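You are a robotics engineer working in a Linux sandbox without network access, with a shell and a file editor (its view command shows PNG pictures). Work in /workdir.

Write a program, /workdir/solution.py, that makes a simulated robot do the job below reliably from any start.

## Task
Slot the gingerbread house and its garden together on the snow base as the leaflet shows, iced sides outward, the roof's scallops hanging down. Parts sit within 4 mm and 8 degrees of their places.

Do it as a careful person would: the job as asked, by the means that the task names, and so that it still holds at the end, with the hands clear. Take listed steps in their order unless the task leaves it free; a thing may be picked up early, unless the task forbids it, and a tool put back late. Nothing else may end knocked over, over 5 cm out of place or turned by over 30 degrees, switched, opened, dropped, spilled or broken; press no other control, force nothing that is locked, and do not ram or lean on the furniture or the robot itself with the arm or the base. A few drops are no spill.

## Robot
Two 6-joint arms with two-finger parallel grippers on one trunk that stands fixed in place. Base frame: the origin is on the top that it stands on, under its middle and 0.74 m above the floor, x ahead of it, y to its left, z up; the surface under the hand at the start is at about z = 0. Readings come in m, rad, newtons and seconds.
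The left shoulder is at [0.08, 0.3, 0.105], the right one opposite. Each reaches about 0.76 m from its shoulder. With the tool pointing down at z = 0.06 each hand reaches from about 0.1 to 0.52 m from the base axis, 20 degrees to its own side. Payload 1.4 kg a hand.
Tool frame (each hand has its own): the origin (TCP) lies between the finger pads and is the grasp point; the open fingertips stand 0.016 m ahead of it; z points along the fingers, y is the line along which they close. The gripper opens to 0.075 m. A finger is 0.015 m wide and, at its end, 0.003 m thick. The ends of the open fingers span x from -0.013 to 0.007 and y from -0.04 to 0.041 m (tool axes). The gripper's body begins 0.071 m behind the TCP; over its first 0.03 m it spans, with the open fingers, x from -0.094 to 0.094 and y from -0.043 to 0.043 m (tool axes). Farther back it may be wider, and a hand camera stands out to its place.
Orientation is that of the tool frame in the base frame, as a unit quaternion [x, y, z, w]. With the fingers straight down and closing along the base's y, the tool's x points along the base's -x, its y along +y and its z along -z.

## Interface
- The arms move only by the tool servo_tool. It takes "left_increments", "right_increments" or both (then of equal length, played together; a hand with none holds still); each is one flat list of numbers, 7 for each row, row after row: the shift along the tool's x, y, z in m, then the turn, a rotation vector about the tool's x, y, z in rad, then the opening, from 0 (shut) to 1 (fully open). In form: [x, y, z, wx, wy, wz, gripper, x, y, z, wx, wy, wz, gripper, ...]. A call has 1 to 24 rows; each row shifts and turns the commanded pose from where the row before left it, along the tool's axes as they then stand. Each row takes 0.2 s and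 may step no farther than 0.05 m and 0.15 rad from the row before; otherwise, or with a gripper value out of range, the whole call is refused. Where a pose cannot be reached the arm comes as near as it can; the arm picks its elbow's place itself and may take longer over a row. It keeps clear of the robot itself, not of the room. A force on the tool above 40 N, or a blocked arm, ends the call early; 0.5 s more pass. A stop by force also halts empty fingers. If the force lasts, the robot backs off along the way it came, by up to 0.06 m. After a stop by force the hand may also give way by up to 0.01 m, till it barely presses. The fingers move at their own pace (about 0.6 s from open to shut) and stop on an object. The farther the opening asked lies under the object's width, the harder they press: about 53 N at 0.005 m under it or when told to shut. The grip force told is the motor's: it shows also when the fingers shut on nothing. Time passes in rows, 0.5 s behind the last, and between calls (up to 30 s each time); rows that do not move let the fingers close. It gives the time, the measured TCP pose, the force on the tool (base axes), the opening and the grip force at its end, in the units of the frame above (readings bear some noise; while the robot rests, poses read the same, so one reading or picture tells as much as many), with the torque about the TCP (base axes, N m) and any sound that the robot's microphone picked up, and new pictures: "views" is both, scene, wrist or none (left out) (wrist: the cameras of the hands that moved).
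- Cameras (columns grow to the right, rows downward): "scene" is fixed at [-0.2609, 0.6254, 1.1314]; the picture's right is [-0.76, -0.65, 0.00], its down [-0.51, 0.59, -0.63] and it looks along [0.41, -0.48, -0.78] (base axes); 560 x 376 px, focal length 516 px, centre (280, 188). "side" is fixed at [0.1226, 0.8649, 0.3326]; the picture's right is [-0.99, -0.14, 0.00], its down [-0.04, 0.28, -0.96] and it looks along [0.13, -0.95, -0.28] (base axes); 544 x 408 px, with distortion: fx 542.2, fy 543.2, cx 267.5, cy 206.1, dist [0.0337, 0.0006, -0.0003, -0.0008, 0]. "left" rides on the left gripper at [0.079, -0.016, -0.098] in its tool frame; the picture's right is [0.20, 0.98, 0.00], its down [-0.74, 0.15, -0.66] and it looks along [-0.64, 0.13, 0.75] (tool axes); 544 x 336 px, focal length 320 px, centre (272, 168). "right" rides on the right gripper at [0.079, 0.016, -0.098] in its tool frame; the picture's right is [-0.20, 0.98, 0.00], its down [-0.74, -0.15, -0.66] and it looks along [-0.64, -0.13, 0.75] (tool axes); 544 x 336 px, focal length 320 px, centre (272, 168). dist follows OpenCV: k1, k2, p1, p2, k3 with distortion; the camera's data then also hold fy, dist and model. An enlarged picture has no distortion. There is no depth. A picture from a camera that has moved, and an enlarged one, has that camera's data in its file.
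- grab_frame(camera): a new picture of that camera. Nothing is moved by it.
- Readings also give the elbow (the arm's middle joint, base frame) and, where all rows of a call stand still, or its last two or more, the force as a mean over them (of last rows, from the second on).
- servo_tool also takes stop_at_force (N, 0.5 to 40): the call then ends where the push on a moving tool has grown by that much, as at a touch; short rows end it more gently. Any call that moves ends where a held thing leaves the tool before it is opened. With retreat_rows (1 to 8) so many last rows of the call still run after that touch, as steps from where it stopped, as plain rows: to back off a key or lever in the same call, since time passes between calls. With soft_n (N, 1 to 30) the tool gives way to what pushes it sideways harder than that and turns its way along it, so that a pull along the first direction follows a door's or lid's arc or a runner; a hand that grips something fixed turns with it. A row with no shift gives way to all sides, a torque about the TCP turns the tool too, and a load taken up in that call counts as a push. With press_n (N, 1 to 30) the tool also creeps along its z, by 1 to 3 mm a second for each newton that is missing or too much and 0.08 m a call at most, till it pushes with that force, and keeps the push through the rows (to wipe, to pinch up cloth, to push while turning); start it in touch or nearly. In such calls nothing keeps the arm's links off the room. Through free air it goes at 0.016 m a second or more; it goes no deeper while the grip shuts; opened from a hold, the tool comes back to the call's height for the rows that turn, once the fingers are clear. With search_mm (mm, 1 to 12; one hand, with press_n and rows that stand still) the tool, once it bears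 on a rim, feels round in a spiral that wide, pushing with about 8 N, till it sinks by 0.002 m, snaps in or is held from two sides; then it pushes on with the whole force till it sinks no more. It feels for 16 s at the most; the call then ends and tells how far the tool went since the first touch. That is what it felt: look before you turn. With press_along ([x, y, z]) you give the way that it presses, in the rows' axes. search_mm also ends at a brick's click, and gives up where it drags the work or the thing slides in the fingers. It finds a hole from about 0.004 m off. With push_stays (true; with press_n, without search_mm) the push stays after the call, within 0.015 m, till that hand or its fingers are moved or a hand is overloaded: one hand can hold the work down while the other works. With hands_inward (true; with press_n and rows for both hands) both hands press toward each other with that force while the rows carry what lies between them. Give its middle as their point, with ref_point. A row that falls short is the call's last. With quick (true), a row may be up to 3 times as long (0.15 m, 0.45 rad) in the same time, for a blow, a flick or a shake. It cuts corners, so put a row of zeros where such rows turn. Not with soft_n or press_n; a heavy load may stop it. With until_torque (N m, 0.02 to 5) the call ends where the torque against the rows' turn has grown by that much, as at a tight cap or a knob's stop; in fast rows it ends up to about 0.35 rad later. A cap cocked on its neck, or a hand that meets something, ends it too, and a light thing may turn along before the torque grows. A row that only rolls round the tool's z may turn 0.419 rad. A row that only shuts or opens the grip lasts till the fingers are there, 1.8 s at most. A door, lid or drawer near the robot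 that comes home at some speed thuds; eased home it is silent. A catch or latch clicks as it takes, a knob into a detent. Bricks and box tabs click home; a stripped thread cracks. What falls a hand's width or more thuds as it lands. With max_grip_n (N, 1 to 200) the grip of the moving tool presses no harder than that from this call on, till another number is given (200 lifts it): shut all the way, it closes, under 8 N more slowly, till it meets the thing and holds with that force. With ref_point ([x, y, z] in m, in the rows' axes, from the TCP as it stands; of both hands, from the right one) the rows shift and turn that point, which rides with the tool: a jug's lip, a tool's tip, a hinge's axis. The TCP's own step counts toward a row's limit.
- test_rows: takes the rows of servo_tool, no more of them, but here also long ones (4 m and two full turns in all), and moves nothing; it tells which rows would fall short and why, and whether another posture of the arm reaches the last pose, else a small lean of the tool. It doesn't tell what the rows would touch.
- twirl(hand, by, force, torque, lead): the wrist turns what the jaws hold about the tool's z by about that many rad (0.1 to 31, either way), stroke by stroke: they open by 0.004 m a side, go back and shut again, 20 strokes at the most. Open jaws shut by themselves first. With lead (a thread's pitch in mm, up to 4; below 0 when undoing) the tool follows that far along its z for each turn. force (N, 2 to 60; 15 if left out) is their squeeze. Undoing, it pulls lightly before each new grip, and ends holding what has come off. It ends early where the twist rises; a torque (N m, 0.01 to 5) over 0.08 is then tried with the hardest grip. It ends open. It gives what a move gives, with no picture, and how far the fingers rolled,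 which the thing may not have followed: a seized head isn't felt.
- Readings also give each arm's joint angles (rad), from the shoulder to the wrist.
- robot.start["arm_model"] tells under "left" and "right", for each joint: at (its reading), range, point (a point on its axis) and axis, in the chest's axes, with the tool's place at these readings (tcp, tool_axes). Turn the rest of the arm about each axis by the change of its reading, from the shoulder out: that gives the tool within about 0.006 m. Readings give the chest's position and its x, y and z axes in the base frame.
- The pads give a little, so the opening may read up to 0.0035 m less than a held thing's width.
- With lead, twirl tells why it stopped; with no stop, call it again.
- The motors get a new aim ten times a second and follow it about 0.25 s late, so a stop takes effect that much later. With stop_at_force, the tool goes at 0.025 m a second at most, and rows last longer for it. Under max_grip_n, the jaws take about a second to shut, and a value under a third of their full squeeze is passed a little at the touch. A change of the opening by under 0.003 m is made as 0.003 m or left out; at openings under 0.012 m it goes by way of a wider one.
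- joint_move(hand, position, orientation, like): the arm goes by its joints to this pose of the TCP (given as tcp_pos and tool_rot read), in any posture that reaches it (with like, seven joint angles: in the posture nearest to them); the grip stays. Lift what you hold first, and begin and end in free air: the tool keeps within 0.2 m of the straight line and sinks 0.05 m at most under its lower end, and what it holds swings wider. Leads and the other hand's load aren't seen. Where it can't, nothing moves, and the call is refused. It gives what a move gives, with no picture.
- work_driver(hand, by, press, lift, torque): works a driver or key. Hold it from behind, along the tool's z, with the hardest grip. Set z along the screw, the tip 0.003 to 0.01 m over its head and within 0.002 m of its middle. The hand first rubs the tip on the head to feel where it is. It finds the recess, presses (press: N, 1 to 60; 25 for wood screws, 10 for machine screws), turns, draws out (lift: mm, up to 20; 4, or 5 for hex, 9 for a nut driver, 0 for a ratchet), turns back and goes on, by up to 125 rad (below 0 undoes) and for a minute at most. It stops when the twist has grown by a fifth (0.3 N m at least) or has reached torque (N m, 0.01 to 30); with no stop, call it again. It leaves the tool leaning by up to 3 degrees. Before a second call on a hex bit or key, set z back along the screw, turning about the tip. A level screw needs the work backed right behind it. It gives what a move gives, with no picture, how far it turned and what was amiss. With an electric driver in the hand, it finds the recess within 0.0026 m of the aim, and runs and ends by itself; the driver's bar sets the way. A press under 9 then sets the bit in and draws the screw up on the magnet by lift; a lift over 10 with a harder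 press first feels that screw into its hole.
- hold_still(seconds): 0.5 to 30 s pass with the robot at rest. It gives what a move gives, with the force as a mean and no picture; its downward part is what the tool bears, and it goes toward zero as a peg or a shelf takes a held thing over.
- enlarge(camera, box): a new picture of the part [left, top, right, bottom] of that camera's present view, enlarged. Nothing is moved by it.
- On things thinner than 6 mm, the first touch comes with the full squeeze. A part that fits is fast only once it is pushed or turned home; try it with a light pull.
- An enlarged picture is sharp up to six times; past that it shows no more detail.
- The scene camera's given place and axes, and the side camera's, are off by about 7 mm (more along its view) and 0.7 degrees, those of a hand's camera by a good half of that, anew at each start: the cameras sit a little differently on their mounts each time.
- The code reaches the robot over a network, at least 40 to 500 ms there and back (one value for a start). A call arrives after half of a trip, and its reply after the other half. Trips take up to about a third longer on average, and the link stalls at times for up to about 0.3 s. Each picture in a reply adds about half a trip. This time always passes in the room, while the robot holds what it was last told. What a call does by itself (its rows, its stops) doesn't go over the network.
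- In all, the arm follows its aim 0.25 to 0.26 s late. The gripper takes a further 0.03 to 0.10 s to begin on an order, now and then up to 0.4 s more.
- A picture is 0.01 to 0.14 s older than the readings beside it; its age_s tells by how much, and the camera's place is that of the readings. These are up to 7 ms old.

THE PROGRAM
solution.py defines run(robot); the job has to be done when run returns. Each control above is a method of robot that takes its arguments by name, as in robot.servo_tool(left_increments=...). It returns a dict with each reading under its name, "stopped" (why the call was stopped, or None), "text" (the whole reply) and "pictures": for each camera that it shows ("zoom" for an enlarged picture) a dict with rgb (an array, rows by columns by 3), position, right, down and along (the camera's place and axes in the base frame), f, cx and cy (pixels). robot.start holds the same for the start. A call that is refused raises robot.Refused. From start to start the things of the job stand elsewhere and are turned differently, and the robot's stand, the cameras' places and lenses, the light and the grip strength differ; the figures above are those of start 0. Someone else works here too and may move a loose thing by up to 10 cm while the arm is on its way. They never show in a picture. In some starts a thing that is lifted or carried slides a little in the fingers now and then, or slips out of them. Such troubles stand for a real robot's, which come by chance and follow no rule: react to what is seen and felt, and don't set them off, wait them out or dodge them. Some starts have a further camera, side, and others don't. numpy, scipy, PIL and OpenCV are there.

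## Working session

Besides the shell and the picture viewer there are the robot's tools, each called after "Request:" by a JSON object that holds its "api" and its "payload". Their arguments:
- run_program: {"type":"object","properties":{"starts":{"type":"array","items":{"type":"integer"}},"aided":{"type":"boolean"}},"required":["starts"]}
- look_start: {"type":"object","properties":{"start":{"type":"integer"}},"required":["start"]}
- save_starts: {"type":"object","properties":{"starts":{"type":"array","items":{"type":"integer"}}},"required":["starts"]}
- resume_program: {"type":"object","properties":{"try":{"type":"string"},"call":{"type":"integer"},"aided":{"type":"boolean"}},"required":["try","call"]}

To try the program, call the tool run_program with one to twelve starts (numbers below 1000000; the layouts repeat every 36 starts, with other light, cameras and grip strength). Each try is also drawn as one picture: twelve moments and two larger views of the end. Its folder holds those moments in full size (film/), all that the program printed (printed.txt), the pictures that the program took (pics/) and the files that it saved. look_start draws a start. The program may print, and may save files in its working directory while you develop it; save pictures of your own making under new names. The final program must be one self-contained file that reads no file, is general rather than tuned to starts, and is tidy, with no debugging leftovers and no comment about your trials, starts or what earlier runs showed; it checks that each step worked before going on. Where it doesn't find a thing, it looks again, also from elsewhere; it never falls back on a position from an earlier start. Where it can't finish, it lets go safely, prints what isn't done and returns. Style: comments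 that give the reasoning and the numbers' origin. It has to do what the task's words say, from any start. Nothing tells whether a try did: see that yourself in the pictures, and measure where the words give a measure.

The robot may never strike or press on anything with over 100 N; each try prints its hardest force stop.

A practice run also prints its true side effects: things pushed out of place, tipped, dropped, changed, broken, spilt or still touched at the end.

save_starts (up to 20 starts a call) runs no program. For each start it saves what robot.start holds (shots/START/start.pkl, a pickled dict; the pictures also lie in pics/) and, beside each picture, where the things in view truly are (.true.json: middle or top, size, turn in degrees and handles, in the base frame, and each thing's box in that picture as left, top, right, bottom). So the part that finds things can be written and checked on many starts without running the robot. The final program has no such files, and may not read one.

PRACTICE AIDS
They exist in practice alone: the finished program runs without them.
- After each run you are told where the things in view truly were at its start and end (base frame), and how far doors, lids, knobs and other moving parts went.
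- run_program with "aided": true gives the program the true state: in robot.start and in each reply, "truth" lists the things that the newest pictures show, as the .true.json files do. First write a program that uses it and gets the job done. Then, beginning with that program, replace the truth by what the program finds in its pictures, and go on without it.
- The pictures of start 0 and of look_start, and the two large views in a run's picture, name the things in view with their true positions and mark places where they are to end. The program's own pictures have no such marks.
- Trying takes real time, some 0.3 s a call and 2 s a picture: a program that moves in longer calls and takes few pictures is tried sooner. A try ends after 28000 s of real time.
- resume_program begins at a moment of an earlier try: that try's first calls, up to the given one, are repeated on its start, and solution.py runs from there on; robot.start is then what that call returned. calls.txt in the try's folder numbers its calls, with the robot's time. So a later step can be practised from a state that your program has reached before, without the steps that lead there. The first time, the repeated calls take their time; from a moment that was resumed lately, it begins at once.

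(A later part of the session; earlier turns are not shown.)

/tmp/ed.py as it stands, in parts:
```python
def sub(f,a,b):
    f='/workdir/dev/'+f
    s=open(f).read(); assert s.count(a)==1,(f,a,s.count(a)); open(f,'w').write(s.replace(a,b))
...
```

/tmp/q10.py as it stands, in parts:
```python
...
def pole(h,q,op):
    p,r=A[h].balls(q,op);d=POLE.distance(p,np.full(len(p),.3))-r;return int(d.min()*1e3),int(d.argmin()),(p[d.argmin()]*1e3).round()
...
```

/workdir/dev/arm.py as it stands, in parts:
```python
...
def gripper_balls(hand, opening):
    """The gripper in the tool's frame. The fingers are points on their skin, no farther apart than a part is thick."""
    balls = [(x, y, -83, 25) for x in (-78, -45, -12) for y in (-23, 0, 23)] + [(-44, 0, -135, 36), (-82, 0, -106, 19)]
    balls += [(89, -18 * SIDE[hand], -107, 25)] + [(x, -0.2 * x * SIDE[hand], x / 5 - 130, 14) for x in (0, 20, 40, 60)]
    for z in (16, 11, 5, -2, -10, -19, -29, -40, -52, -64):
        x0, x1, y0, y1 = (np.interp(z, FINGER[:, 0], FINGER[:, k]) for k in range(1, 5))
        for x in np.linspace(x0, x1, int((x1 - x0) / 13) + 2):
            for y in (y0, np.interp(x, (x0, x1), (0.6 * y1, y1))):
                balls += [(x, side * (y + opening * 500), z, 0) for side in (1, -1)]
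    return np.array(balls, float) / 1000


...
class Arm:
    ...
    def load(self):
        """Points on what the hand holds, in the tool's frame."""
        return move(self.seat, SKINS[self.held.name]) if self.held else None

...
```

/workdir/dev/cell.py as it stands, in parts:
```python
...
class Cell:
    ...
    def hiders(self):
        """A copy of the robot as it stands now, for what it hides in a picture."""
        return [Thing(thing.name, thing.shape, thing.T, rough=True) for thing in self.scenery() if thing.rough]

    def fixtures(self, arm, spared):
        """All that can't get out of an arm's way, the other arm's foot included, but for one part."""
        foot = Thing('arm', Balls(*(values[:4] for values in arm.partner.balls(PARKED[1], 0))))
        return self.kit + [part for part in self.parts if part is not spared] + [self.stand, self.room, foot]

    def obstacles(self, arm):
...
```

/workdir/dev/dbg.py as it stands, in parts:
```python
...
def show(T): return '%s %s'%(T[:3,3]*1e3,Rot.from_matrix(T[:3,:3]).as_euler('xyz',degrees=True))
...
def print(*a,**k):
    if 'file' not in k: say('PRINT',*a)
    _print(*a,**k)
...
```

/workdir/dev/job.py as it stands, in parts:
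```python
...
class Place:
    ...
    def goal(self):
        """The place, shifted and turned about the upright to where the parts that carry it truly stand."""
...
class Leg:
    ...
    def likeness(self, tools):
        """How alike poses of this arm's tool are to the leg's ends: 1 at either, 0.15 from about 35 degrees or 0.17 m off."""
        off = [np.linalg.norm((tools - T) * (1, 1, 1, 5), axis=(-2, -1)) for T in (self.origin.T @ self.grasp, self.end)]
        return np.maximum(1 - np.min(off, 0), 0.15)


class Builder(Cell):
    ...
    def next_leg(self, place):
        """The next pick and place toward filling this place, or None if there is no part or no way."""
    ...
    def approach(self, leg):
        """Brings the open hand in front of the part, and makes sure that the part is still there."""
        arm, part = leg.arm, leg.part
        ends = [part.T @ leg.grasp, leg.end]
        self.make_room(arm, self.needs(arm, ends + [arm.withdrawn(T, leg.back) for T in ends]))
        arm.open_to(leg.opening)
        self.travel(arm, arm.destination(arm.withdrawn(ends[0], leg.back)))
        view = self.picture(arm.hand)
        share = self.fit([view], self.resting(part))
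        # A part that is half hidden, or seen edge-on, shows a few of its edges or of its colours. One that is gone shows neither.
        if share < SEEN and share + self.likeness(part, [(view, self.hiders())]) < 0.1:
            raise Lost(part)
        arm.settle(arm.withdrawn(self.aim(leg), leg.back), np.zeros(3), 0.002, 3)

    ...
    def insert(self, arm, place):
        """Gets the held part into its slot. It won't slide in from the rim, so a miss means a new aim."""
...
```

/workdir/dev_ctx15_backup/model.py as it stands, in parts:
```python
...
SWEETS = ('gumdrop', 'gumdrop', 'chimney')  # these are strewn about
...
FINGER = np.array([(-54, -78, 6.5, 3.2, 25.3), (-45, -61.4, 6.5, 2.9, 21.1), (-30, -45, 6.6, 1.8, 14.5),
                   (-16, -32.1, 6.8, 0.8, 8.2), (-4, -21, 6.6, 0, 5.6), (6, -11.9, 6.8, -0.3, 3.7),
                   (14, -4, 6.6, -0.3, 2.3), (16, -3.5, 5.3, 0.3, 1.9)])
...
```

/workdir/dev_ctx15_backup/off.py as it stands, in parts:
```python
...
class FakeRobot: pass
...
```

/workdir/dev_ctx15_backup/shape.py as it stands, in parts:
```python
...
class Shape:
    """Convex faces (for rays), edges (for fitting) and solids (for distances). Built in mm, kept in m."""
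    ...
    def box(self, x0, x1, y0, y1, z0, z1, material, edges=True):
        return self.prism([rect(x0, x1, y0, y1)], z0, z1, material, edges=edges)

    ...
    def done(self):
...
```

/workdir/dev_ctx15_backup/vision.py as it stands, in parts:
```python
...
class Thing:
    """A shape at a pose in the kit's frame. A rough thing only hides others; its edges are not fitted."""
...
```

```bash
cd /workdir/dev; cat model.py; cat off.py; cat x_full.py x_res.py
```

```text
from vision import *
#--
# ---------------------------------------------------------------------------------------------------------------
# The kit. Sizes are in mm, measured in enlarged pictures. The kit's frame has z = 0 on the table, x toward the
# leaflet and y to the left. A flat part's frame has its origin in the middle of its foot, z up, the icing toward -x.
# ---------------------------------------------------------------------------------------------------------------
FRONT = np.array([[0, 0, -1.0], [-1, 0, 0], [0, 1, 0]])  # (right, up, out of the iced side) in a part's frame
HOUSE_X, HOUSE_Y, SNOW_Z, SLOT_Z, MAT_Z, RACK_Z = 395, 25, 27, 17, 9, 12
SLOPE, LUG, SHOULDER = 114.8, 62.1, 106.3  # a gable's slope is |u| + v = SLOPE, from the lug up to the shoulder


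def at(x, y, z, yaw=0.0):
    return shift(np.array([x, y, z]) / 1000) @ turn(2, np.radians(yaw))


def plate(outline, *piping, colour='icing'):
    shape = Shape().prism([outline], -3.5, 3.5, 'ginger', FRONT, bevel=0.45)
    for points in piping:
        shape.line(np.array(points, float), 3.9, 2.0, colour, FRONT)
    return shape.done()


def gable(*piping):
    half = [(38.7, 0), (40.7, 2), (40.7, 32), (49.3, 32), (49.3, 2), (51.3, 0), (65, 0), (65, 45.3), (73.6, 54), (68.6, 59),
            (LUG, SLOPE - LUG), (SLOPE - SHOULDER, SHOULDER), (5, SHOULDER), (5, 115.5), (2.5, 118)]
    wave = np.array([(9, 101), (14, 93.5), (20, 90), (25, 82.5), (30.5, 79.5), (35.5, 72), (41, 69), (46.5, 60.5), (52, 57.5)])
    return plate(mirrored(half), wave, wave * (-1, 1), *piping)


def ridge_strip():
    shape = Shape().prism([rect(-75, 75, -18, 18)] + [rect(x - 4.5, x + 4.5, -5.8, 5.8) for x in (-52, 52)], 0, 8, 'ginger')
    for x in (-31, 31):
        shape.prism([circle(x, 0, 12.3, 16), circle(x, 0, 9.7, 16)], 8, 14, 'icing')
    return shape.prism([rect(-13.5, 13.5, -13.5, 13.5), rect(-10.7, 10.7, -10.7, 10.7)], 8, 14, 'icing').done()


def snow_base():
    slots = [(x, HOUSE_Y + side * y, a, b) for side in (-1, 1)
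             for x, y, a, b in ((HOUSE_X, 45, 70.8, 4.25), (288, 72, 4.25, 10.8), (238, 60, 4.25, 30.8), (302, 26, 5.75, 5.75))]
    holes = [circle(x, y, a) if a == b else rect(x - a, x + a, y - b, y + b) for x, y, a, b in slots]
    shape = Shape().prism([rect(220, 480, -85, 135)] + holes, MAT_Z, SNOW_Z, 'snow', inside='hollow')
    for x, y, a, b in slots:
        shape.face(np.c_[rect(x - a, x + a, y - b, y + b), np.full(4, SLOT_Z)], 'hollow')
        rim = rect(x - a - 2.0, x + a + 2.0, y - b - 2.0, y + b + 2.0)
        shape.line(np.vstack([rim, rim[:1]]), SNOW_Z + 0.1, 1.5, 'rim')
    for k in range(5):
        shape.patch(circle(236 + 21 * k, HOUSE_Y - 4 * (-1) ** k, 8, 16), SNOW_Z + 0.25, 'dot')
    return shape.done()


# Racks: middle, half length, half length of the slot.
RACKS = ([(x, 250, 84, 76.7) for x in (240, 310, 390, 465)] + [(x, -200, 84, 76.7) for x in (400, 475)]
         + [(320, y, 38, 11.8) for y in (-155, -240)] + [(240, y, 38, 31.7) for y in (-155, -245)])


def board():
    shape = Shape().box(210, 500, -395, 445, 0, 8, 'wood').box(214, 496, -391, 441, 8, MAT_Z, 'mat')
    for x, y, length, slot in RACKS:
        hole = rect(x - 4.3, x + 4.3, y - slot, y + slot)
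        shape.prism([rect(x - 12, x + 12, y - length, y + length), hole], MAT_Z, 21, 'wood')
        shape.face(np.c_[hole, np.full(4, RACK_Z)], 'wood')
    shape.prism([rect(367, 473, -359, -331)] + [circle(x, -345, 5.75) for x in (385, 455)], MAT_Z, 27, 'wood')
    for x in (260, 340):
        shape.box(x - 5, x + 5, 367, 417, MAT_Z, 19, 'wood')
    return shape.done()


SHAPES = dict(
    wall=plate(mirrored([(70, 0), (70, 70), (58.3, 70), (56.3, 68), (56.3, 40), (47.7, 40), (47.7, 68), (45.7, 70)]),
               *[[(u + d, 26), (u + d, 50)] for u in (-22, 22) for d in (-11, 0, 11)],
               *[[(u - 11, v), (u + 11, v)] for u in (-22, 22) for v in (26, 38, 50)]),
    door=gable(np.vstack([[(16, 2)], circle(0, 36.4, 16, 9, 0, np.pi), [(-16, 2)]])),
    window=gable(circle(0, 50.5, 16, 17, 0, 2 * np.pi), [(-16, 50.5), (16, 50.5)], [(0, 34.5), (0, 66.5)]),
    roof=plate(rect(-75, 75, 0, 66), *[circle(u, 63.2 - 13.5 * row, 9.2, 5, np.pi, 2 * np.pi) for row in range(4)
                                       for u in np.arange(-54 - 9 * (row % 2), 64, 18)]),
    tree=plate(mirrored([(10, 0), (10, 17), (27, 17), (12, 37), (21, 37), (7, 55), (13.5, 55), (0, 76)]),
               [(0, 69), (-7, 58), (7, 49), (-14, 40), (12, 30), (-19, 20)], colour='green'),
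    man=plate(mirrored([(10, 0), (10, 12), (16, 13), (18, 19), (11, 31), (11, 37), (22, 36), (25, 41), (22, 46), (5.5, 49),
                        *circle(0, 59, 10, 6, -0.9, np.pi / 2).round(2)]), [(-19, 36), (-19, 44)], [(19, 36), (19, 44)]),
    fence=plate(mirrored([(30, 0), (30, 30), (24, 36), (18, 30), (12, 36), (6, 30), (0, 36)]),
                *[[(u, 14), (u, 32)] for u in range(-24, 25, 12)]),
    ridge=ridge_strip(),
    stick=Shape().lathe([(3.8, 0), (5, 1.3), (5, 58.7), (3.8, 60)], 'icing').done(),
    gumdrop=Shape().lathe([(7.5, 0), (8.6, 1.2), (8.6, 12), (5.6, 19.5), (1.5, 20.7)], 'red').done(),
    chimney=Shape().box(-9.9, 9.9, -9.9, 9.9, 0, 30.3, 'cocoa')
                   .prism([rect(-9.9, 9.9, -9.9, 9.9)], 30.3, 36, 'icing', bevel=0.9).done(),
    base=snow_base(), board=board())
SKINS = {kind: SHAPES[kind].skin() for kind in SHAPES if kind not in ('base', 'board')}

RACKED = [('wall', at(240, 250, RACK_Z)), ('wall', at(310, 250, RACK_Z)), ('roof', at(390, 250, RACK_Z)),
          ('roof', at(465, 250, RACK_Z)), ('door', at(400, -200, RACK_Z)), ('window', at(475, -200, RACK_Z)),
          ('tree', at(320, -155, RACK_Z)), ('man', at(320, -240, RACK_Z)), ('fence', at(240, -155, RACK_Z)),
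          ('fence', at(240, -245, RACK_Z)), ('ridge', at(300, 392, 19)), ('stick', at(385, -345, RACK_Z)),
          ('stick', at(455, -345, RACK_Z))]
SWEETS = ('gumdrop', 'gumdrop', 'chimney')  # these are strewn about

# A map of the table (m), and the height of the bare kit on it.
GRID = np.stack(np.meshgrid(np.arange(0.07, 0.58, 0.002), np.arange(-0.5, 0.53, 0.002), indexing='ij'), -1)
GROUND = np.max([(outside(loop, GRID.reshape(-1, 2)) < 0) * top for kind in ('base', 'board')
                 for loop, bottom, top, frame in SHAPES[kind].solids], 0).reshape(GRID.shape[:2])


def grounded(poses, points):
    """The poses, each lowered or raised till these points of a part just touch the ground."""
    points = move(poses, points)
    cells = np.clip(np.rint((points[..., :2] - GRID[0, 0]) / 0.002).astype(int), 0, np.array(GROUND.shape) - 1)
    return shift(np.outer((GROUND[cells[..., 0], cells[..., 1]] - points[..., 2]).max(1), (0, 0, 1))) @ poses


def camera_mount(hand):
    """The hand camera's pose in the tool's frame, from the robot's data sheet."""
    s = SIDE[hand]
    axes = np.array([(0.2 * s, 0.98, 0), (-0.74, 0.15 * s, -0.66), (-0.64, 0.13 * s, 0.75)]).T
    return pose(Rot.from_matrix(axes).as_matrix(), (0.079, -0.016 * s, -0.098))


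# A finger is a wedge, fitted to its outline in the hand camera. Rows: z, x from, x to, y from, y to (tool's frame).
FINGER = np.array([(-54, -78, 6.5, 3.2, 25.3), (-45, -61.4, 6.5, 2.9, 21.1), (-30, -45, 6.6, 1.8, 14.5),
                   (-16, -32.1, 6.8, 0.8, 8.2), (-4, -21, 6.6, 0, 5.6), (6, -11.9, 6.8, -0.3, 3.7),
                   (14, -4, 6.6, -0.3, 2.3), (16, -3.5, 5.3, 0.3, 1.9)])


def finger(side):
    rings = [np.array([(x1, y0, z), (x1, y1, z), (x0, min(y0 + 3, y1), z), (x0, y0, z)])[::side] * (1, side, 1)
             for z, x0, x1, y0, y1 in FINGER]
    return Shape().loft(rings, 'finger', -1).box(-97, 7, *sorted((side * 3.2, side * 26)), -70, -54, 'unknown', False).done()


FINGERS = {side: finger(side) for side in (1, -1)}

# What the arms must keep off: table, back wall, right wall, its foam panel, the cabinet, and the room that the leaflet
# may take (it leans back by 23 degrees or more and stands up to 50 mm to either side).
UPRIGHT = np.array([[1, 0, 0], [0, 0, -1], [0, 1, 0]])  # the frame of an outline in x and z
ROOM = (Shape().box(-50, 720, -505, 540, -100, 0, 'table').box(725, 900, -700, 900, 0, 900, 'unknown')
        .box(-200, 900, -700, -545, 0, 900, 'unknown').box(-200, 260, -700, -495, 0, 900, 'unknown')
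        .box(290, 900, 580, 900, 0, 205, 'unknown')
        .prism([[(515, 0), (760, 0), (760, 290), (638, 290)]], -310, 240, 'unknown', UPRIGHT).done())
# The camera pole, in the robot's frame.
POLE = (Shape().box(-45, 45, -45, 45, 0, 70, 'unknown')
        .prism([[(-25, 0), (25, 0), (-42, 500), (-92, 500)]], -25, 25, 'unknown', UPRIGHT).done())
# offline helper: a fake robot from a saved start
from dbg import *
class FakeRobot: pass
def fake(s):
    r=FakeRobot();r.start=pickle.load(open(f'/workdir/shots/{s}/start.pkl','rb'))
    c=Builder(r);c.locate(r.start['pictures']);return c
import dbg
from v import sheet
def refit(d,n):
    c,views,a,k=load(f'/workdir/runs/{d}/f{n:03d}.pkl',FakeRobot())
    return c,views,a,k
def wire(view,things,box,scale,only=None):
    """crop with thin model edges"""
    x0,y0,x1,y1=box
    im=cv2.resize(np.ascontiguousarray(view.rgb[y0:y1,x0:x1,::-1]),None,fx=scale,fy=scale,interpolation=cv2.INTER_CUBIC)
    pts,al,ow=Probes.edge_points(view,things,.35,[])
    px,z=view.project(pts);ok=(px>(x0,y0)).all(1)&(px<(x1,y1)).all(1)&(z>.02);px=px[ok];z=z[ok]
    dep=Caster(view,things).cast(px[:,None]+np.array([[.03,.02],[-.03,-.02],[.02,-.03],[-.02,.03]]))[1].max(1)
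    for q in px[dep>z-.0012]: cv2.circle(im,tuple(np.rint(((q-(x0,y0)+.5)*scale-.5)*16).astype(int)),10,(0,255,0),-1,cv2.LINE_AA,4)
    return im
from dbg import *
#--
full_trace()
run=guarded(run)
from dbg import *
#--
full_trace()
def main(robot):
    b,=resume('/workdir/runs/@RUN/c_@CK.pkl',robot)
    for p in b.places: p.failed=getattr(p,'failed',[])
    for p in b.places[:@UPTO]:
        if b.is_open(p): b.fill(p)
    with b.trying('review'): b.review()
    print([p.name for p in b.places if not p.part])
run=guarded(main)
```

```bash
cd /workdir/dev; sed -n 1,162p dbg.py | cut -c1-220; cat /tmp/k8.py; cat /tmp/smoke.py
```

```text
from job import *
#--
import pickle,time,os,sys,traceback,copy
np.set_printoptions(precision=1,suppress=True,linewidth=220)
LOG=[];NF=[0];T0=time.time()
def say(*a):
    with open('log.txt','a') as f: print('[%d %.0f]'%(CALLS[0],time.time()-T0),*a,file=f)
CALLS=[0];MARK=[0];LIMIT=[330,5400]
class Cap(BaseException): pass
class Rec:
    def __init__(s,robot): s.r=robot;s.start=robot.start;s.Refused=robot.Refused;s.last=None
    def __getattr__(s,n):
        if n.startswith('__'): raise AttributeError(n)
        def f(**k):
            CALLS[0]+=1
            if CALLS[0]-MARK[0]>LIMIT[0] or time.time()-T0>LIMIT[1]: raise Cap()
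            r=getattr(s.r,n)(**k);s.last=r
            LOG.append((CALLS[0],n,k,{a:b for a,b in r.items() if a!='pictures'}))
            if r.get('stopped') or 'sound' in r['text'] or 'heard' in r['text']: say('REPLY',r.get('stopped'),[l for l in r['text'].splitlines() if 'sound' in l or 'heard' in l])
            return r
        return f
def overlay(fit,k=0,scale=1.5):
    p=fit.probes[k];v=p.view
    im=cv2.resize(np.ascontiguousarray(v.rgb[:,:,::-1]),None,fx=scale,fy=scale,interpolation=cv2.INTER_CUBIC)
    if len(p.px):
        at=p.linearise([])[0];found,score=p.peaks(at,1.0)
        good=(score>0.65)&(np.abs(found-at)<1.2)
        for q,g in zip(p.px+p.normal*at[:,None],good):
            cv2.circle(im,tuple(np.rint(((q+0.5)*scale-0.5)*16).astype(int)),14,(0,255,0) if g else (255,0,255),-1,cv2.LINE_AA,4)
    return im
def dump(obj,name):
    class P(pickle.Pickler):
        def persistent_id(s,o):
            if isinstance(o,Rec) or type(o).__name__=='FakeRobot': return 'robot'
            for k,v in NAMED.items():
                if o is v: return k
        def reducer_override(s,o):
            if type(o) is View: return (_mkview,({k:v for k,v in o.__dict__.items() if k not in('log','mount')},),{'mount':o.mount})
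            return NotImplemented
    with open(name,'wb') as f: P(f).dump(obj)
def _mkview(d):
    v=View.__new__(View);v.__dict__.update(d);v.log=np.log(v.rgb.astype(np.float32)+12);return v
NAMED={**{'S_'+k:v for k,v in SHAPES.items()},'POLE':POLE,'ROOM':ROOM,**{'L%d'%k:v for k,v in LINK_SHAPES.items()},**{'c_'+c.__name__:c for c in(Thing,View,Tie,Shape,Arm,Cell,Grasps,Balls,Builder,Place,Leg)},'BLANKET':BL
def load(name,robot):
    class U(pickle.Unpickler):
        def persistent_load(s,k): return robot if k=='robot' else NAMED[k]
    with open(name,'rb') as f: o=U(f).load()
    for c in o:
        if isinstance(c,Cell): c.arms['left'].partner,c.arms['right'].partner=c.arms['right'],c.arms['left']
    return o
_fit=Cell.fit;FITS=[]
_run=Fit.run
def run_(s): FITS.append(s);return _run(s)
Fit.run=run_
SAVE=[True]
def save_fit(f,n):
    if not SAVE[0]: return
    ims=[overlay(f,i,1.0) for i in range(len(f.probes))];H=max(i.shape[0] for i in ims)
    cv2.imwrite('f%03d.jpg'%n,np.hstack([np.pad(i,((0,H-i.shape[0]),(0,0),(0,0))) for i in ims]))
def fit_(self,views,focus=None,*a,**k):
    NF[0]+=1
    if SAVE[0]: dump((self,views,(focus,)+a,k),'f%03d.pkl'%NF[0])
    self.scenery();before={arm.hand:arm.tool() for arm in self.arms.values()};seats={h:x.seat for h,x in self.arms.items()}
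    del FITS[:];t=time.time();r=_fit(self,views,focus,*a,**k)
    f=min(FITS,key=lambda f:abs(f.support(focus.thing)-r)) if focus else FITS[0]
    s='fit %d %.1fs x%d%s share %.2f'%(NF[0],time.time()-t,len(FITS),'W' if f is not FITS[0] else '',r)
    for v in views: s+=' | %s f%.0f %.2f d%s'%(v.mount.name,v.f,f.support(view=v),twist(inv(before[v.mount.name])@v.mount.T)*1e3 if v.mount.name in before else '')
    for th in f.free:
        if th.name in SHAPES: s+='\n      %s %.2f at %s sd %s'%(th.name,f.support(th),show(th.T),np.sqrt(np.diag(f.spread(th)))*1e3)
    for h,x in self.arms.items():
        if x.held:
            d=twist(x.seat@inv(seats[h]))*1e3;s+=' seat d%s'%d
            if np.linalg.norm(d[:3])>2.5 or abs(d[4])>50: say('SEATJUMP',NF[0],d,'share %.2f'%r)
    say(s);save_fit(f,NF[0])
    return r
_polish=Cell.polish
def polish_(self,focus,snaps,*a):
    NF[0]+=1;del FITS[:];r=_polish(self,focus,snaps,*a)
    f=min(FITS,key=lambda f:abs(f.support(focus.thing)-r))
    say('polish',NF[0],focus.thing.name,'%.2f'%r,'x%d'%len(FITS),show(focus.thing.T));save_fit(f,NF[0]);return r
def show(T): return '%s %s'%(T[:3,3]*1e3,Rot.from_matrix(T[:3,:3]).as_euler('xyz',degrees=True))
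_regain=Cell.regain
def regain_(self,arm,*a):
    T=arm.tool();_regain(self,arm,*a);del FITS[:]
    d=twist(inv(T)@arm.tool())*1e3
    if np.abs(d).max()>1e-6: say('REGAIN',NF[0],arm.hand,d,'q',arm.q)
def install(): Cell.fit=fit_;Cell.polish=polish_;Cell.regain=regain_
def checkpoint(obj,tag):
    dump((CALLS[0],obj),'c_%s.pkl'%tag);say('CHECKPOINT',tag,'call',CALLS[0])
def resume(path,robot):
    n,obj=load(path,robot);MARK[0]=CALLS[0]=n;return obj
def onethread():
    import ctypes,warnings,resource
    warnings.showwarning=lambda m,c,f,l,*a: say('WARN',m,l)
    say({k:v for k,v in os.environ.items() if 'THREAD' in k},os.cpu_count())
    cv2.setNumThreads(1)
        lib=ctypes.CDLL(path)
        for n in ('scipy_openblas_set_num_threads64_','scipy_openblas_set_num_threads','openblas_set_num_threads64_','openblas_set_num_threads'):
            if hasattr(lib,n): getattr(lib,n)(1)
_print=print
def print(*a,**k):
    if 'file' not in k: say('PRINT',*a)
    _print(*a,**k)
def guarded(main):
    def run(robot):
        install();onethread()
        try: main(Rec(robot))
        except Cap: say('CAP');print('CAP')
        except Exception: say(traceback.format_exc());print(traceback.format_exc()[-600:])
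        say('END cpu %.0f'%time.process_time())
        pickle.dump(LOG,open('calls.pkl','wb'))
    return run

def trace(cls,*names):
    for n in names:
        def wrap(f,n=n):
            def g(self,*a,**k):
                c=CALLS[0]
                try: r=f(self,*a,**k)
                except Exception as e:
                    say('  !',n,type(e).__name__,[getattr(x,'name',x) for x in e.args],traceback.format_exc() if isinstance(e,ValueError) else '');raise
                arm=self if isinstance(self,Arm) else a[0] if a and isinstance(a[0],Arm) else a[0].arm if a and isinstance(a[0],Leg) else None
                t=''
                if arm is not None:
                    t=arm.hand+' tcp '+show(arm.tool())+' open %.1f F%.1f'%(arm.opening*1e3,arm.squeeze)
                    if arm.held and PLACE:
                        P=arm.tool()@arm.seat;G=PLACE[0].goal();tips=TIPS[PLACE[0].kind]
                        t=arm.hand[0]+' tips %s rot %s F%.1f f%s'%(np.array2string(((move(P,tips)-move(G,tips))*1e3).ravel()),np.degrees(twist(P@inv(G))[3:]),arm.squeeze,arm.force)
                elif a and isinstance(a[0],Thing): t=a[0].name+' '+show(a[0].T)
                elif a and isinstance(a[0],Place): t=a[0].name+' '+(show(a[0].part.T) if a[0].part else 'EMPTY')
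                out='' if r is None or isinstance(r,(dict,Fit,View)) else r.name if isinstance(r,Place) else '%.2f'%r if isinstance(r,float) else r
                if n=='spot': out='%.2f %s'%(r[0],show(r[1]));t=a[0].name
                if isinstance(r,Leg): out='%s %s -> %s grasp %s w%.0f'%(r.arm.hand,show(r.part.T),r.place.name+' '+show(r.place.T),show(r.grasp),r.width*1e3)
                say('  >',n,'(%d)'%(CALLS[0]-c),t,out)
                return r
            return g
        setattr(cls,n,wrap(getattr(cls,n)))
PLACE=[]
def full_trace():
    trace(Builder,'next_leg','approach','take','look','bring','insert','deliver','inspect','confirm','fill','spot','find','likeness','review','straighten','lift','mesh')
    trace(Arm,'pinch','dip')
    t0=Arm.settle
    def settle(s,T,p,*a):
        c=CALLS[0];r=t0(s,T,p,*a);say('  settle (%d)'%(CALLS[0]-c),r*1e3,a);return r
    Arm.settle=settle
    s0=Arm.slide
    def slide(s,T,*a):
        r=s0(s,T,*a);m=np.linalg.norm((s.tool()-T)[:3,3])
        if m>.004: say('SLIDEMISS %.1f'%(m*1e3),s.hand,s.held and s.held.name,s.force)
        return r
    Arm.slide=slide
    b0=Builder.bring
    def bring(s,leg,place,*a): PLACE[:]=[place];return b0(s,leg,place,*a)
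    Builder.bring=bring
    c0=Builder.carry
    def carry(s,leg): del PLACE[:];return c0(s,leg)
    Builder.carry=carry
    f0=Builder.fill
    def fill(s,place):
        MARK[0]=CALLS[0];say('=====',place.name);checkpoint((s,),'%02d'%s.places.index(place));return f0(s,place)
    Builder.fill=fill
import sys,warnings;sys.path.insert(0,'/workdir/dev');warnings.simplefilter('ignore')
from off import *
import cell
for d,n,pn in [('067_start44',147,'left fence'),('067_start40',169,None),('066_start42',38,None),('064_start3',128,None)]:
    c,views,a,k=refit(d,n);arm=c.arms[views[0].mount.name];w=arm.partner;c.scenery()
    place=[p for p in c.places if p.name==pn][0] if pn else Place('origin',arm.held.name,shift(0,0,-.024)@arm.held.T,10)
    goal,skin=place.goal(),SKINS[place.kind];tool=goal@inv(arm.seat)
    blockers=c.needs(arm,[tool,arm.withdrawn(tool,.04)])
    sight = goal[:3, 3] - (tool @ arm.eye)[:3, 3]
    aside = np.array([sight[1], -sight[0], 0]) / np.hypot(*sight[:2])
    points = [move(shift(0, 0, height) @ goal, skin[skin[:, 2] < top]) for height, top in ((place.entry + 0.004, 0.001), (place.rise, 0.03))]
    points = np.vstack([group[::len(group) // 10 + 1] for group in points])
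    print(d,n,'worker',arm.hand,arm.held.name,show(goal),'watcher q',w.q,'gap now',clearance(w,w.q[None],w.opening,c.obstacles(w),most=.05)*1e3)
    for chance in (0,.4,.6):
        facings = np.array([aside, -aside]) + (0, 0, 0.6) + RANDOM.uniform(-1, 1, (2, 3)) * chance + (0, 0, chance)
        q=c.vantages(w,points,facings,blockers)
        print(' chance',chance,'n',len(q),[(None if (r:=route(w,x,c.obstacles(w),None,.02)) is None else len(r)) for x in q[:4]],[ (w.frames(x)[6]@w.eye)[:3,3]*1e3 for x in q[:3]])
# runs bring/lift/straighten etc. against a robot that just echoes, to catch plain Python errors
import sys,os,warnings; os.makedirs('/tmp/smoke',exist_ok=True); os.chdir('/tmp/smoke'); sys.path.insert(0,'/workdir/dev'); warnings.simplefilter('ignore')
from off import *
import dbg
dbg.SAVE[0]=False
FakeRobot.Refused=KeyError
r=FakeRobot();r.start=pickle.load(open('/workdir/shots/0/start.pkl','rb'))
full_trace()
c=Builder(r);c.stand_at(shift(.05,.1,0))
for hand,arm in c.arms.items(): arm.q=PARKED[0].copy()
c.lost=[]
c.parts+= [Thing('chimney',SHAPES['chimney'],at(300,-300,9)),Thing('gumdrop',SHAPES['gumdrop'],at(371,-233,9)),Thing('gumdrop',SHAPES['gumdrop'],at(486,-354,9))]
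def send(s,commands):
    s.order=np.array(commands[-1])
    if len(commands)==1 or True: s.q=s.order-s.friction(s.order)*s.heading
    s.opening=s.grip*.075
Arm.send=send
def follow(s,path): s.q=np.array(path[-1]);s.order=s.q
Arm.follow=follow
Arm.relax=lambda s:None
def open_to(s,w): s.grip=w/.075;s.opening=w;s.squeeze=0
Arm.open_to=open_to
def pinch(s,w,q): s.opening=w;s.squeeze=5;return 5
Arm.pinch=pinch;Arm.clamp=lambda s,f:pinch(s,.01,0)
Arm.settle=lambda s,T,*a:s.follow([s.joints(T)])
Arm.align=lambda s,T,*a:s.follow([s.joints(T)])
Arm.dip=lambda s,d,p:s.follow([s.joints(shift(0,0,-d)@s.tool())])
Cell.picture=lambda s,h,p=None:View(r.start['pictures'][h],s.arms[h].body,s.arms[h].eye)
Cell.fit=lambda s,*a,**k:.8
N=[0]
def polish(s,focus,sn,*a):
    if focus.thing.name=='ridge' and N[0]==0: N[0]=1;focus.thing.T=shift(.003,0,0)@focus.thing.T
    return .8
Cell.polish=polish
Cell.wake=lambda s:None
Cell.survey=lambda s:None
open('log.txt','w')
c.build()
print([p.name for p in c.places if not(p.part and p.holds(p.part,p.T))])
```

```bash
cd /workdir/dev; sed -n '/^class Tie/,$p' vision.py
```

```text
class Tie:
    """What is known beforehand: `thing` lies at T in the frame of `base` (None: the kit's), give or take
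    `spread` (m and rad, along and about the axes of the frame `about`, given in the thing's own)."""

    def __init__(self, thing, base, T, spread, about=np.eye(4)):
        self.thing, self.base, self.T, self.about = thing, base, T, about
        self.covariance = np.diag(np.square(spread)) if np.ndim(spread) == 1 else spread
        self.weight = np.linalg.inv(np.linalg.cholesky(self.covariance))

    def loosened(self, upset):
        """This tie with four times the spread, for a thing that has been moved by `upset`."""
        return Tie(self.thing, self.base, self.T @ upset, 16 * self.covariance, self.about)

    def linearise(self, free):
        expected = (self.T if self.base is None else self.base.T @ self.T) @ self.about
        frame = self.thing.T @ self.about
        J = np.zeros((6, 6 * len(free)))
        for k, thing in enumerate(free):
            if thing is self.thing or thing is self.base:
                J[:, 6 * k:6 * k + 6] = adjoint(inv(frame) @ thing.T) * (1 if thing is self.thing else -1)
        return self.weight @ twist(inv(expected) @ frame), self.weight @ J


class Fit:
    """Moves the things and cameras that have ties till the model's edges lie on the pictures' edges.
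    `scenes` pairs each view with the things that it may show."""

    def __init__(self, scenes, ties):
        self.scenes, self.ties, self.free = scenes, ties, [tie.thing for tie in ties]
        self.random = np.random.default_rng(0)
        self.probes, self.covariance = [], None

    def prior(self):
        terms = [tie.linearise(self.free) for tie in self.ties]
        return np.concatenate([t[0] for t in terms]), np.vstack([t[1] for t in terms])

    def step(self, change):
        for k, thing in enumerate(self.free):
            thing.T = thing.T @ screw(change[6 * k:6 * k + 6])

    def probe(self, reaches):
        self.probes = [Probes(view, things, max(reach, 5), max(1.0, reach / 12), self.free)
                       for (view, things), reach in zip(self.scenes, reaches)]

    def search(self, rounds=5, tries=600):
        """Draws poses from the prior and narrows in on those whose edges score best, to get past false minima."""
        r, P = self.prior()
        covariance = np.linalg.inv(P.T @ P)
        lines = [(p, *p.linearise(self.free)) for p in self.probes if len(p.px)]
        mean = np.zeros(len(covariance))
        best = mean
        for k in range(rounds):
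            draws = mean + self.random.standard_normal((tries, len(mean))) @ np.linalg.cholesky(covariance).T
            draws[0] = best
            total = -1.5 * ((r + draws @ P.T) ** 2).sum(1)
            for p, at, J in lines:
                width = max(1, 2 * (rounds - k) - 1)
                table = cv2.blur(cv2.dilate(p.score ** 4, np.ones((1, width))), (width, 1))
                index = np.clip(np.rint((at + draws @ J.T) / (p.STEP * p.scale)).astype(int) + p.count, 0, 2 * p.count)
                total += table[np.arange(len(at)), index].sum(1)
            elite = draws[np.argsort(-total)[:tries // 15]]
            best, mean = elite[0], elite.mean(0)
            covariance = 0.15 * covariance + np.cov(elite.T)
        self.step(best)

    def descend(self, spreads):
        for spread in spreads:
            r, P = self.prior()
            H, g = P.T @ P, P.T @ r
            for p in self.probes:
                if len(p.px):
                    at, J = p.linearise(self.free)
                    found, score = p.peaks(at, spread * p.scale)
                    # Neighbouring points share their errors, so each counts as good to a whole pixel only.
                    w = score ** 4 / (1 + ((found - at) / (spread * p.scale)) ** 2) ** 2 / p.scale ** 2
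                    H += J.T @ (J * w[:, None])
                    g += J.T @ (w * (at - found))
            self.covariance = np.linalg.inv(H)
            self.step(-self.covariance @ g)

    def run(self):
        """Goes from coarse to fine, beginning with as many pixels as the ties leave the edges free to be off."""
        self.probe(np.zeros(len(self.scenes)))
        P = self.prior()[1]
        covariance = np.linalg.inv(P.T @ P)
        slopes = [p.linearise(self.free)[1] for p in self.probes]
        reaches = np.array([np.percentile(np.sqrt(np.sum(J @ covariance * J, 1)), 90) if len(J) else 0 for J in slopes])
        reaches = np.minimum(2.5 * reaches, 60)
        while reaches.max() > 6:
            self.probe(reaches)
            self.search()
            self.descend((2.5, 2, 1.5, 1.2))
            reaches /= 2.5
            if reaches.max() <= 6:
                self.probe(reaches)
        self.descend((2, 1.5, 1, 0.8, 0.7, 0.7))
        return self

    def support(self, thing=None, view=None):
        """What share of the points in sight on the thing (None: on all that is not free) lies on an edge in the
        pictures. Five more points count as misses, since a handful proves nothing."""
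        good = [np.zeros(5)]
        for p in self.probes:
            if len(p.px) and view in (None, p.view):
                at = p.linearise([])[0]
                found, score = p.peaks(at, 1.0)
                mine = np.array([t is thing if thing else t not in self.free for t in p.things])[p.owner]
                good.append(((score > 0.65) & (np.abs(found - at) < 1.2))[mine])
        return np.concatenate(good).mean()

    def spread(self, thing):
        """The covariance of a free thing's pose."""
        k = 6 * self.free.index(thing)
        return self.covariance[k:k + 6, k:k + 6]


def fit_part(scenes, focus, ties=(), upsets=()):
    """A fit in which one part matters, whose tie is `focus`. If few of its edges are found, it is sought again farther
    afield, and then as if it had been turned by each of the `upsets`. That finds chance likenesses too, so it has to do
    clearly better."""
    things = [tie.thing for tie in (focus, *ties)]
    before, bar = [thing.T for thing in things], -1
    for k, upset in enumerate(focus.about @ np.array([np.eye(4), np.eye(4), *upsets]) @ inv(focus.about)):
        for thing, T in zip(things, [before[0] @ upset, *before[1:]]):
            thing.T = T
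        fit = Fit(scenes, [focus.loosened(upset) if k else focus, *ties]).run()
        share = fit.support(focus.thing)
        if share > bar:
            best_fit, best_share, poses = fit, share, [thing.T for thing in things]
            bar = share if k else max(SEEN, share + 0.15)
        if best_share > (0.4 if k == 1 else 0.55):
            break
    for thing, T in zip(things, poses):
        thing.T = T
    return best_fit, best_share


class Glance:
    """A picture beside what the model expects in it, to tell by colour what else is there. It works on every other pixel.
    The first of the things is the room. What lies beyond it, or has no known colour, is left out."""

    def __init__(self, view, things):
        self.view, caster = view, Caster(view, things)
        pixels = np.stack(np.meshgrid(*(np.arange(0.0, n - 1, 2) for n in view.size)), -1)
        faces, depth = caster.cast(pixels)
        hidden = cv2.dilate((caster.unknown[faces] | (faces < 0)).astype(np.uint8), np.ones((5, 5))) > 0
        self.depth = np.where(hidden, 0, depth)
        seen, self.expected = Probes.emphasise(view.sample(pixels, 0.7)), Probes.emphasise(caster.colours[faces])
        # The kit, or the table where little of the kit shows, gives the light's brightness and cast.
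        kit = ~hidden & (caster.owners[faces] > 0)
        known = kit if kit.mean() > 0.08 else ~hidden
        self.seen = seen - (np.median((seen - self.expected)[known], axis=0) if known.any() else 0)
        # The model may be a pixel or two off.
        self.misfit = np.min([self.distance(self.seen, np.roll(self.expected, (i, j), (0, 1)))
                              for i in (-1, 1) for j in (-1, 1)], 0)

    @staticmethod
    def distance(seen, colour):
        """A squared distance of colours. Shade and gloss change a colour's brightness and purity much, its hue little."""
        hue, brighter = colour[..., 1:] @ (1, 1j) + 1e-6, (seen - colour)[..., 0]
        off = (seen - colour)[..., 1:] @ (1, 1j) * np.abs(hue) / hue
        return ((brighter / np.where(brighter > 0, 0.45, 0.7)) ** 2 + (off.real / (0.13 + 0.12 * np.abs(hue))) ** 2
                + (off.imag / 0.06) ** 2)

    def votes(self, spots, poses):
        """For each pose of a shape's spots: the sum of votes (1: it looks like the shape, -1: like what else would be
        there) and their weight, which is about 1 for a shape in full view against another colour."""
        points, normals, materials = spots
        world = move(poses, points)
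        px, z = self.view.project(world)
        column, row = np.moveaxis(np.rint(np.clip(px, -2, self.view.size) / 2).astype(int), -1, 0)
        inside = (row >= 0) & (row < len(self.depth)) & (column >= 0) & (column < self.depth.shape[1]) & (z > 0.03)
        pixel = row * inside, column * inside
        sight = self.view.T[:3, 3] - world
        facing = (normals @ np.swapaxes(poses[..., :3, :3], -1, -2) * sight).sum(-1) / np.linalg.norm(sight, axis=-1)
        matt, glossy = (Probes.emphasise(np.log(0.8 * np.exp(LOG_COLOUR[materials]) + white)) for white in (0, 40))
        weight = 4 * np.maximum(facing, 0) * (inside & (z < self.depth[pixel] + 0.004))
        weight *= np.minimum(self.distance(self.expected[pixel], matt) / 3, 1)
        own = np.minimum(self.distance(self.seen[pixel], matt), self.distance(self.seen[pixel], glossy))
        return (weight * np.tanh((np.minimum(self.misfit[pixel], 9) - own) / 3)).mean(-1), weight.mean(-1)


def vote(glances, spots, poses):
    """The mean vote of several pictures. A vote of 0 counts with them, so that a glimpse doesn't decide."""
    votes, weight = np.sum([glance.votes(spots, poses) for glance in glances], 0)
    return votes / (weight + 1)
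```

```bash
cd /workdir/dev; cp -r /workdir/dev /workdir/dev_ctx16_backup; cat > /tmp/p1.py <<'E'
# plans all places in order from a run's first checkpoint, prints cost/arm/grasp
import sys,warnings;sys.path.insert(0,'/workdir/dev');warnings.simplefilter('ignore')
from off import *
run=sys.argv[1]
n,(b,)=load(f'/workdir/runs/{run}/c_01.pkl',FakeRobot())
b.lost=[]
print(run,'stand',show(b.stand.T),[ (p.name,show(p.T)) for p in b.parts if p.name in SWEETS])
P=Builder.plan;C=[]
def plan(s,*a,**k):
    r=P(s,*a,**k);C.append(r[0]);return r
Builder.plan=plan
for place in b.places:
    if place.part: continue
    place.failed=[]
    for k in range(4):
        del C[:];t=time.time();leg=b.next_leg(place)
        if not leg: print(place.name,'NONE');break
        print('%-14s %-5s -> %-12s cost %s grasp %s  %.0fs'%(place.name,leg.arm.hand,leg.place.name if leg.place is place else show(leg.place.T)[:22],np.round(C,2).tolist(),show(leg.grasp),time.time()-t))
        leg.part.T=leg.place.goal()
        if leg.place is place: place.part,place.seen=leg.part,leg.part.T;break
E
ls /workdir/runs | tail -30 | tr '\n' ' '; (python3 /tmp/p1.py 067_start40 > /tmp/p1_40a.txt 2>&1 & python3 /tmp/p1.py 067_start74 > /tmp/p1_74a.txt 2>&1; wait); cut -c1-200 /tmp/p1_40a.txt /tmp/p1_74a.txt
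```

```text
060_start5 060_start7 060_start73 061_start13 061_start14 061_start15 061_start17 061_start18 061_start3 062_start0 063_start18 064_start0 064_start13 064_start15 064_start18 064_start19 064_start3 065_start0 066_start38 066_start41 066_start42 066_start43 066_start45 066_start52 067_start40 067_start42 067_start43 067_start44 067_start74 067_start77 067_start40 stand [1.4 0.3 0.1] [0.  0.  0.1] [('gumdrop', '[ 372.4 -219.1    9. ] [ -0.   -0.  -22.2]'), ('gumdrop', '[ 290.9 -290.2    9.1] [0.  0.1 8. ]'), ('chimney', '[ 276.1 -197.1    9. ] [-0.7
right wall     left  -> right wall   cost [1.53] grasp [ 0.   1.8 60.8] [180.  15.  90.]  5s
window gable   right -> [240. 250.  12.] [0. 0 cost [inf, 6.31] grasp [-0.  -4.9 82.9] [180.  45. -90.]  16s
window gable   left  -> window gable cost [3.42] grasp [ -0.  -15.5  72.1] [180. -30.  90.]  4s
door gable     right -> door gable   cost [1.8] grasp [-0.  -4.9 94.9] [180.  45. -90.]  2s
left roof      left  -> [240. 250.  12.] [0. 0 cost [inf, inf, 3.83, 3.83] grasp [-0. -0. 55.] [-180.    0.  -90.]  74s
left roof      right -> left roof    cost [2.33, inf] grasp [-0.   7.1 58.9] [180.  45. -90.]  9s
right roof     left  -> right roof   cost [3.97] grasp [-0.  6. 67.] [180.   0.  90.]  3s
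ridge          left  -> ridge        cost [2.89] grasp [-6.5  0.  18.3] [180.  30. 180.]  1s
back gumdrop   right -> back gumdrop cost [inf, 7.85, inf, 7.85] grasp [-0.  -9.2 21.2] [180. -45.  90.]  24s
front gumdrop  right -> [ 245. -340.    9.] [  cost [inf, 6.49] grasp [-2.9 -1.7 24.6] [ 180.   15. -150.]  5s
front gumdrop  right -> front gumdrop cost [4.96, 4.96] grasp [-1.7 -6.3 23.3] [180. -30.  75.]  5s
chimney        left  -> chimney      cost [1.65] grasp [ 0.   6.9 35.8] [180.  35.  90.]  1s
left stick     right -> left stick   cost [1.61, 1.61] grasp [ 0.   3.  47.2] [-180.  -30.  -90.]  3s
right stick    right -> right stick  cost [1.53] grasp [-0.8 -1.3 47.8] [180. -15.  60.]  1s
tree           right -> tree         cost [1.67] grasp [-0.  -1.8 54.8] [-180.   15.  -90.]  0s
man            right -> man          cost [1.6] grasp [-0.  -1.8 66.8] [-180.   15.  -90.]  0s
left fence     left  -> left fence   cost [3.27, 3.27] grasp [ 0.   1.8 30.8] [180.  15.  90.]  1s
right fence    right -> right fence  cost [2.28] grasp [-0. -0. 31.] [-180.    0.  -90.]  0s
067_start74 stand [51.9 86.6 -0. ] [-0.  -0.  -0.6] [('gumdrop', '[ 287.9 -248.     9. ] [  0.    0.1 -16.1]'), ('gumdrop', '[ 352.3 -187.3    9. ] [-0.   0.  -3.2]'), ('chimney', '[ 335.  -371.7    9
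right wall     left  -> right wall   cost [1.77] grasp [ 0.   4.9 64.9] [180.  45.  90.]  4s
window gable   right -> window gable cost [2.26] grasp [ 0.   3.5 72.1] [180.  30.  90.]  2s
door gable     right -> door gable   cost [2.26] grasp [-0.  -3.5 90.1] [-180.   30.  -90.]  4s
left roof      right -> left roof    cost [1.71, 3.57] grasp [-0.  -3.5 60.1] [-180.   30.  -90.]  9s
right roof     left  -> right roof   cost [4.3, 4.3] grasp [ 0.   1.8 60.8] [180.  15.  90.]  46s
ridge          left  -> [275. 230.  21.] [0. 0 cost [inf, 3.86] grasp [-0.  0. 18.] [180.   0. 180.]  9s
ridge          right -> ridge        cost [2.24] grasp [-3.4  0.  19.6] [-180.   15. -180.]  2s
back gumdrop   right -> back gumdrop cost [6.08, 3.87] grasp [-3.3  0.9 24.6] [180.  15. 165.]  7s
front gumdrop  right -> [ 280. -200.    9.] [  cost [5.63, 5.54] grasp [-4.6 -4.6 23.3] [-180.   30. -135.]  23s
front gumdrop  right -> front gumdrop cost [3.78] grasp [-0.9  3.3 24.6] [180.  15. 105.]  3s
chimney        right -> chimney      cost [1.55] grasp [-0.  -4.1 31.3] [-180.   20.  -90.]  2s
left stick     right -> left stick   cost [1.61, 1.61] grasp [ 1.5  2.6 47.2] [-180.  -30. -120.]  12s
right stick    right -> right stick  cost [1.53] grasp [-1.1 -1.1 47.8] [180. -15.  45.]  4s
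tree           right -> tree         cost [1.6] grasp [-0. -0. 67.] [-180.    0.  -90.]  0s
man            right -> man          cost [1.6] grasp [-0.  -1.8 66.8] [-180.   15.  -90.]  0s
left fence     right -> left fence   cost [2.28, inf] grasp [-0. -0. 31.] [-180.    0.  -90.]  1s
right fence    right -> [ 475. -200.   12.] [0 cost [inf, 4.31] grasp [-0. -0. 31.] [180.   0.  90.]  6s
right fence    right -> right fence  cost [2.28] grasp [-0. -0. 31.] [-180.    0.  -90.]  1s
```

```bash
cd /workdir/dev; cat > /tmp/e1.py <<'E'
import sys;sys.path.insert(0,'/tmp')
from ed import *
sub('job.py',"share + self.likeness(part, [(view, self.hiders())]) < 0.1:","share + self.likeness(part, [(view, self.hiders())]) < -0.1:")
sub('job.py',"""        # A part that is half hidden, or seen edge-on, shows a few of its edges or of its colours. One that is gone shows neither.
""","""        # A part that is hidden, or seen edge-on, shows few of its edges too. One that is gone shows the colours behind it.
""")
sub('arm.py',"""    for z in (16, 11, 5, -2, -10, -19, -29, -40, -52, -64):
        x0, x1, y0, y1 = (np.interp(z, FINGER[:, 0], FINGER[:, k]) for k in range(1, 5))
        for x in np.linspace(x0, x1, int((x1 - x0) / 13) + 2):
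            for y in (y0, np.interp(x, (x0, x1), (0.6 * y1, y1))):
""","""    for z in (16, 11, 5, -2, -10, -19, -29, -39, -48, -55, -64):
        x0, x1, y0, y1 = (np.interp(z, FINGER[:, 0], FINGER[:, k]) for k in range(1, 5))
        x0, taper = (x0, 0.6) if z > FINGER[0, 0] else (-93, 1)  # the wedge stands on a block
        for x in np.linspace(x0, x1, int((x1 - x0) / 13) + 2):
            for y in (y0, np.interp(x, (x0, x1), (taper * y1, y1))):
""")
sub('model.py',"""# The camera pole, in the robot's frame.
""","""# In the robot's frame: the plates under its arms, with the 20 mm that it keeps its hands off them, and the camera pole.
PLATES = Shape().box(0, 116, 180, 420, 0, 25, 'unknown').box(0, 116, -420, -180, 0, 25, 'unknown').done()
""")
sub('cell.py',"""        return self.kit + [part for part in self.parts if part is not spared] + [self.stand, self.room, foot]
""","""        plates = Thing('plates', PLATES, self.stand.T)
        return self.kit + [part for part in self.parts if part is not spared] + [self.stand, self.room, foot, plates]
""")
E
python3 /tmp/e1.py; (python3 /tmp/p1.py 067_start40 > /tmp/p1_40b.txt 2>&1 & python3 /tmp/p1.py 067_start74 > /tmp/p1_74b.txt 2>&1; wait); for s in 40 74; do diff <(sed 's/ [0-9]*s$//' /tmp/p1_${s}a.txt) <(sed 's/ [0-9]*s$//' /tmp/p1_${s}b.txt) | cut -c1-160; done
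```

```text
10c10
< back gumdrop   right -> back gumdrop cost [inf, 7.85, inf, 7.85] grasp [-0.  -9.2 21.2] [180. -45.  90.] 
---
> back gumdrop   right -> back gumdrop cost [inf, 8.67, inf, 8.67] grasp [-0.  -9.2 21.2] [180. -45.  90.] 
6c6
< right roof     left  -> right roof   cost [4.3, 4.3] grasp [ 0.   1.8 60.8] [180.  15.  90.] 
---
> right roof     left  -> right roof   cost [4.34, 4.34] grasp [-0.  6. 67.] [180.   0.  90.] 
```

```bash
cd /workdir/dev; diff -rq /workdir/dev /workdir/dev_ctx16_backup | grep -v pycache; grep -n "PLATES" *.py; grep -n "< -0.1" job.py; cat /tmp/ed.py; ls /workdir/runs/067_start40 | grep -E "^c_" | tr '\n' ' '; grep -n "CHECKP\|confirm\|polish 24[0-9]" /workdir/runs/067_start40/log.txt | cut -c1-170 | head -50
```

```text
Files /workdir/dev/arm.py and /workdir/dev_ctx16_backup/arm.py differ
Files /workdir/dev/cell.py and /workdir/dev_ctx16_backup/cell.py differ
Files /workdir/dev/job.py and /workdir/dev_ctx16_backup/job.py differ
Files /workdir/dev/log.txt and /workdir/dev_ctx16_backup/log.txt differ
Files /workdir/dev/model.py and /workdir/dev_ctx16_backup/model.py differ
cell.py:47:        plates = Thing('plates', PLATES, self.stand.T)
model.py:139:PLATES = Shape().box(0, 116, 180, 420, 0, 25, 'unknown').box(0, 116, -420, -180, 0, 25, 'unknown').done()
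195:        if share < SEEN and share + self.likeness(part, [(view, self.hiders())]) < -0.1:
def sub(f,a,b):
    f='/workdir/dev/'+f
    s=open(f).read(); assert s.count(a)==1,(f,a,s.count(a)); open(f,'w').write(s.replace(a,b))
def between(f,a,b,new):
    f='/workdir/dev/'+f
    s=open(f).read(); assert s.count(a)==1,(f,a,s.count(a)); i=s.index(a); j=s.index(b,i) if b else len(s)
    open(f,'w').write(s[:i]+new+s[j:])
c_00.pkl c_01.pkl c_02.pkl c_03.pkl c_04.pkl c_05.pkl c_06.pkl c_07.pkl c_08.pkl c_09.pkl c_10.pkl c_11.pkl c_12.pkl c_13.pkl c_14.pkl c_15.pkl 13:[43 59] CHECKPOINT 00 call 43
68:[111 219] CHECKPOINT 01 call 111
103:[160 297] CHECKPOINT 02 call 160
214:[295 518] CHECKPOINT 03 call 295
284:[366 621] CHECKPOINT 04 call 366
364:[472 823] CHECKPOINT 05 call 472
410:[528 930] CHECKPOINT 06 call 528
460:[577 993] CHECKPOINT 07 call 577
530:[699 1241] CHECKPOINT 08 call 699
578:[761 1350] CHECKPOINT 09 call 761
619:[814 1427] CHECKPOINT 10 call 814
656:[867 1502] CHECKPOINT 11 call 867
693:[919 1587] CHECKPOINT 12 call 919
731:[975 1716] CHECKPOINT 13 call 975
765:[1035 1821]   > confirm (10) man [288.1 -48.3  16.3] [-0.3 -1.2  0.3] 
769:[1035 1821] CHECKPOINT 14 call 1035
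910:[1245 2139] CHECKPOINT 15 call 1245
936:[1265 2181] CHECKPOINT 07 call 1265
1075:[1471 2525] polish 245 gumdrop 0.57 x1 [424.9  26.  140.9] [ 0.  -1.8 -0. ]
1076:[1471 2525]   > confirm (10) back gumdrop [424.9  26.  140.9] [ 0.  -1.8 -0. ] 
1080:[1471 2525] CHECKPOINT 15 call 1471
1108:[1487 2562] CHECKPOINT 15 call 1487
1136:[1505 2604] CHECKPOINT 15 call 1505
```

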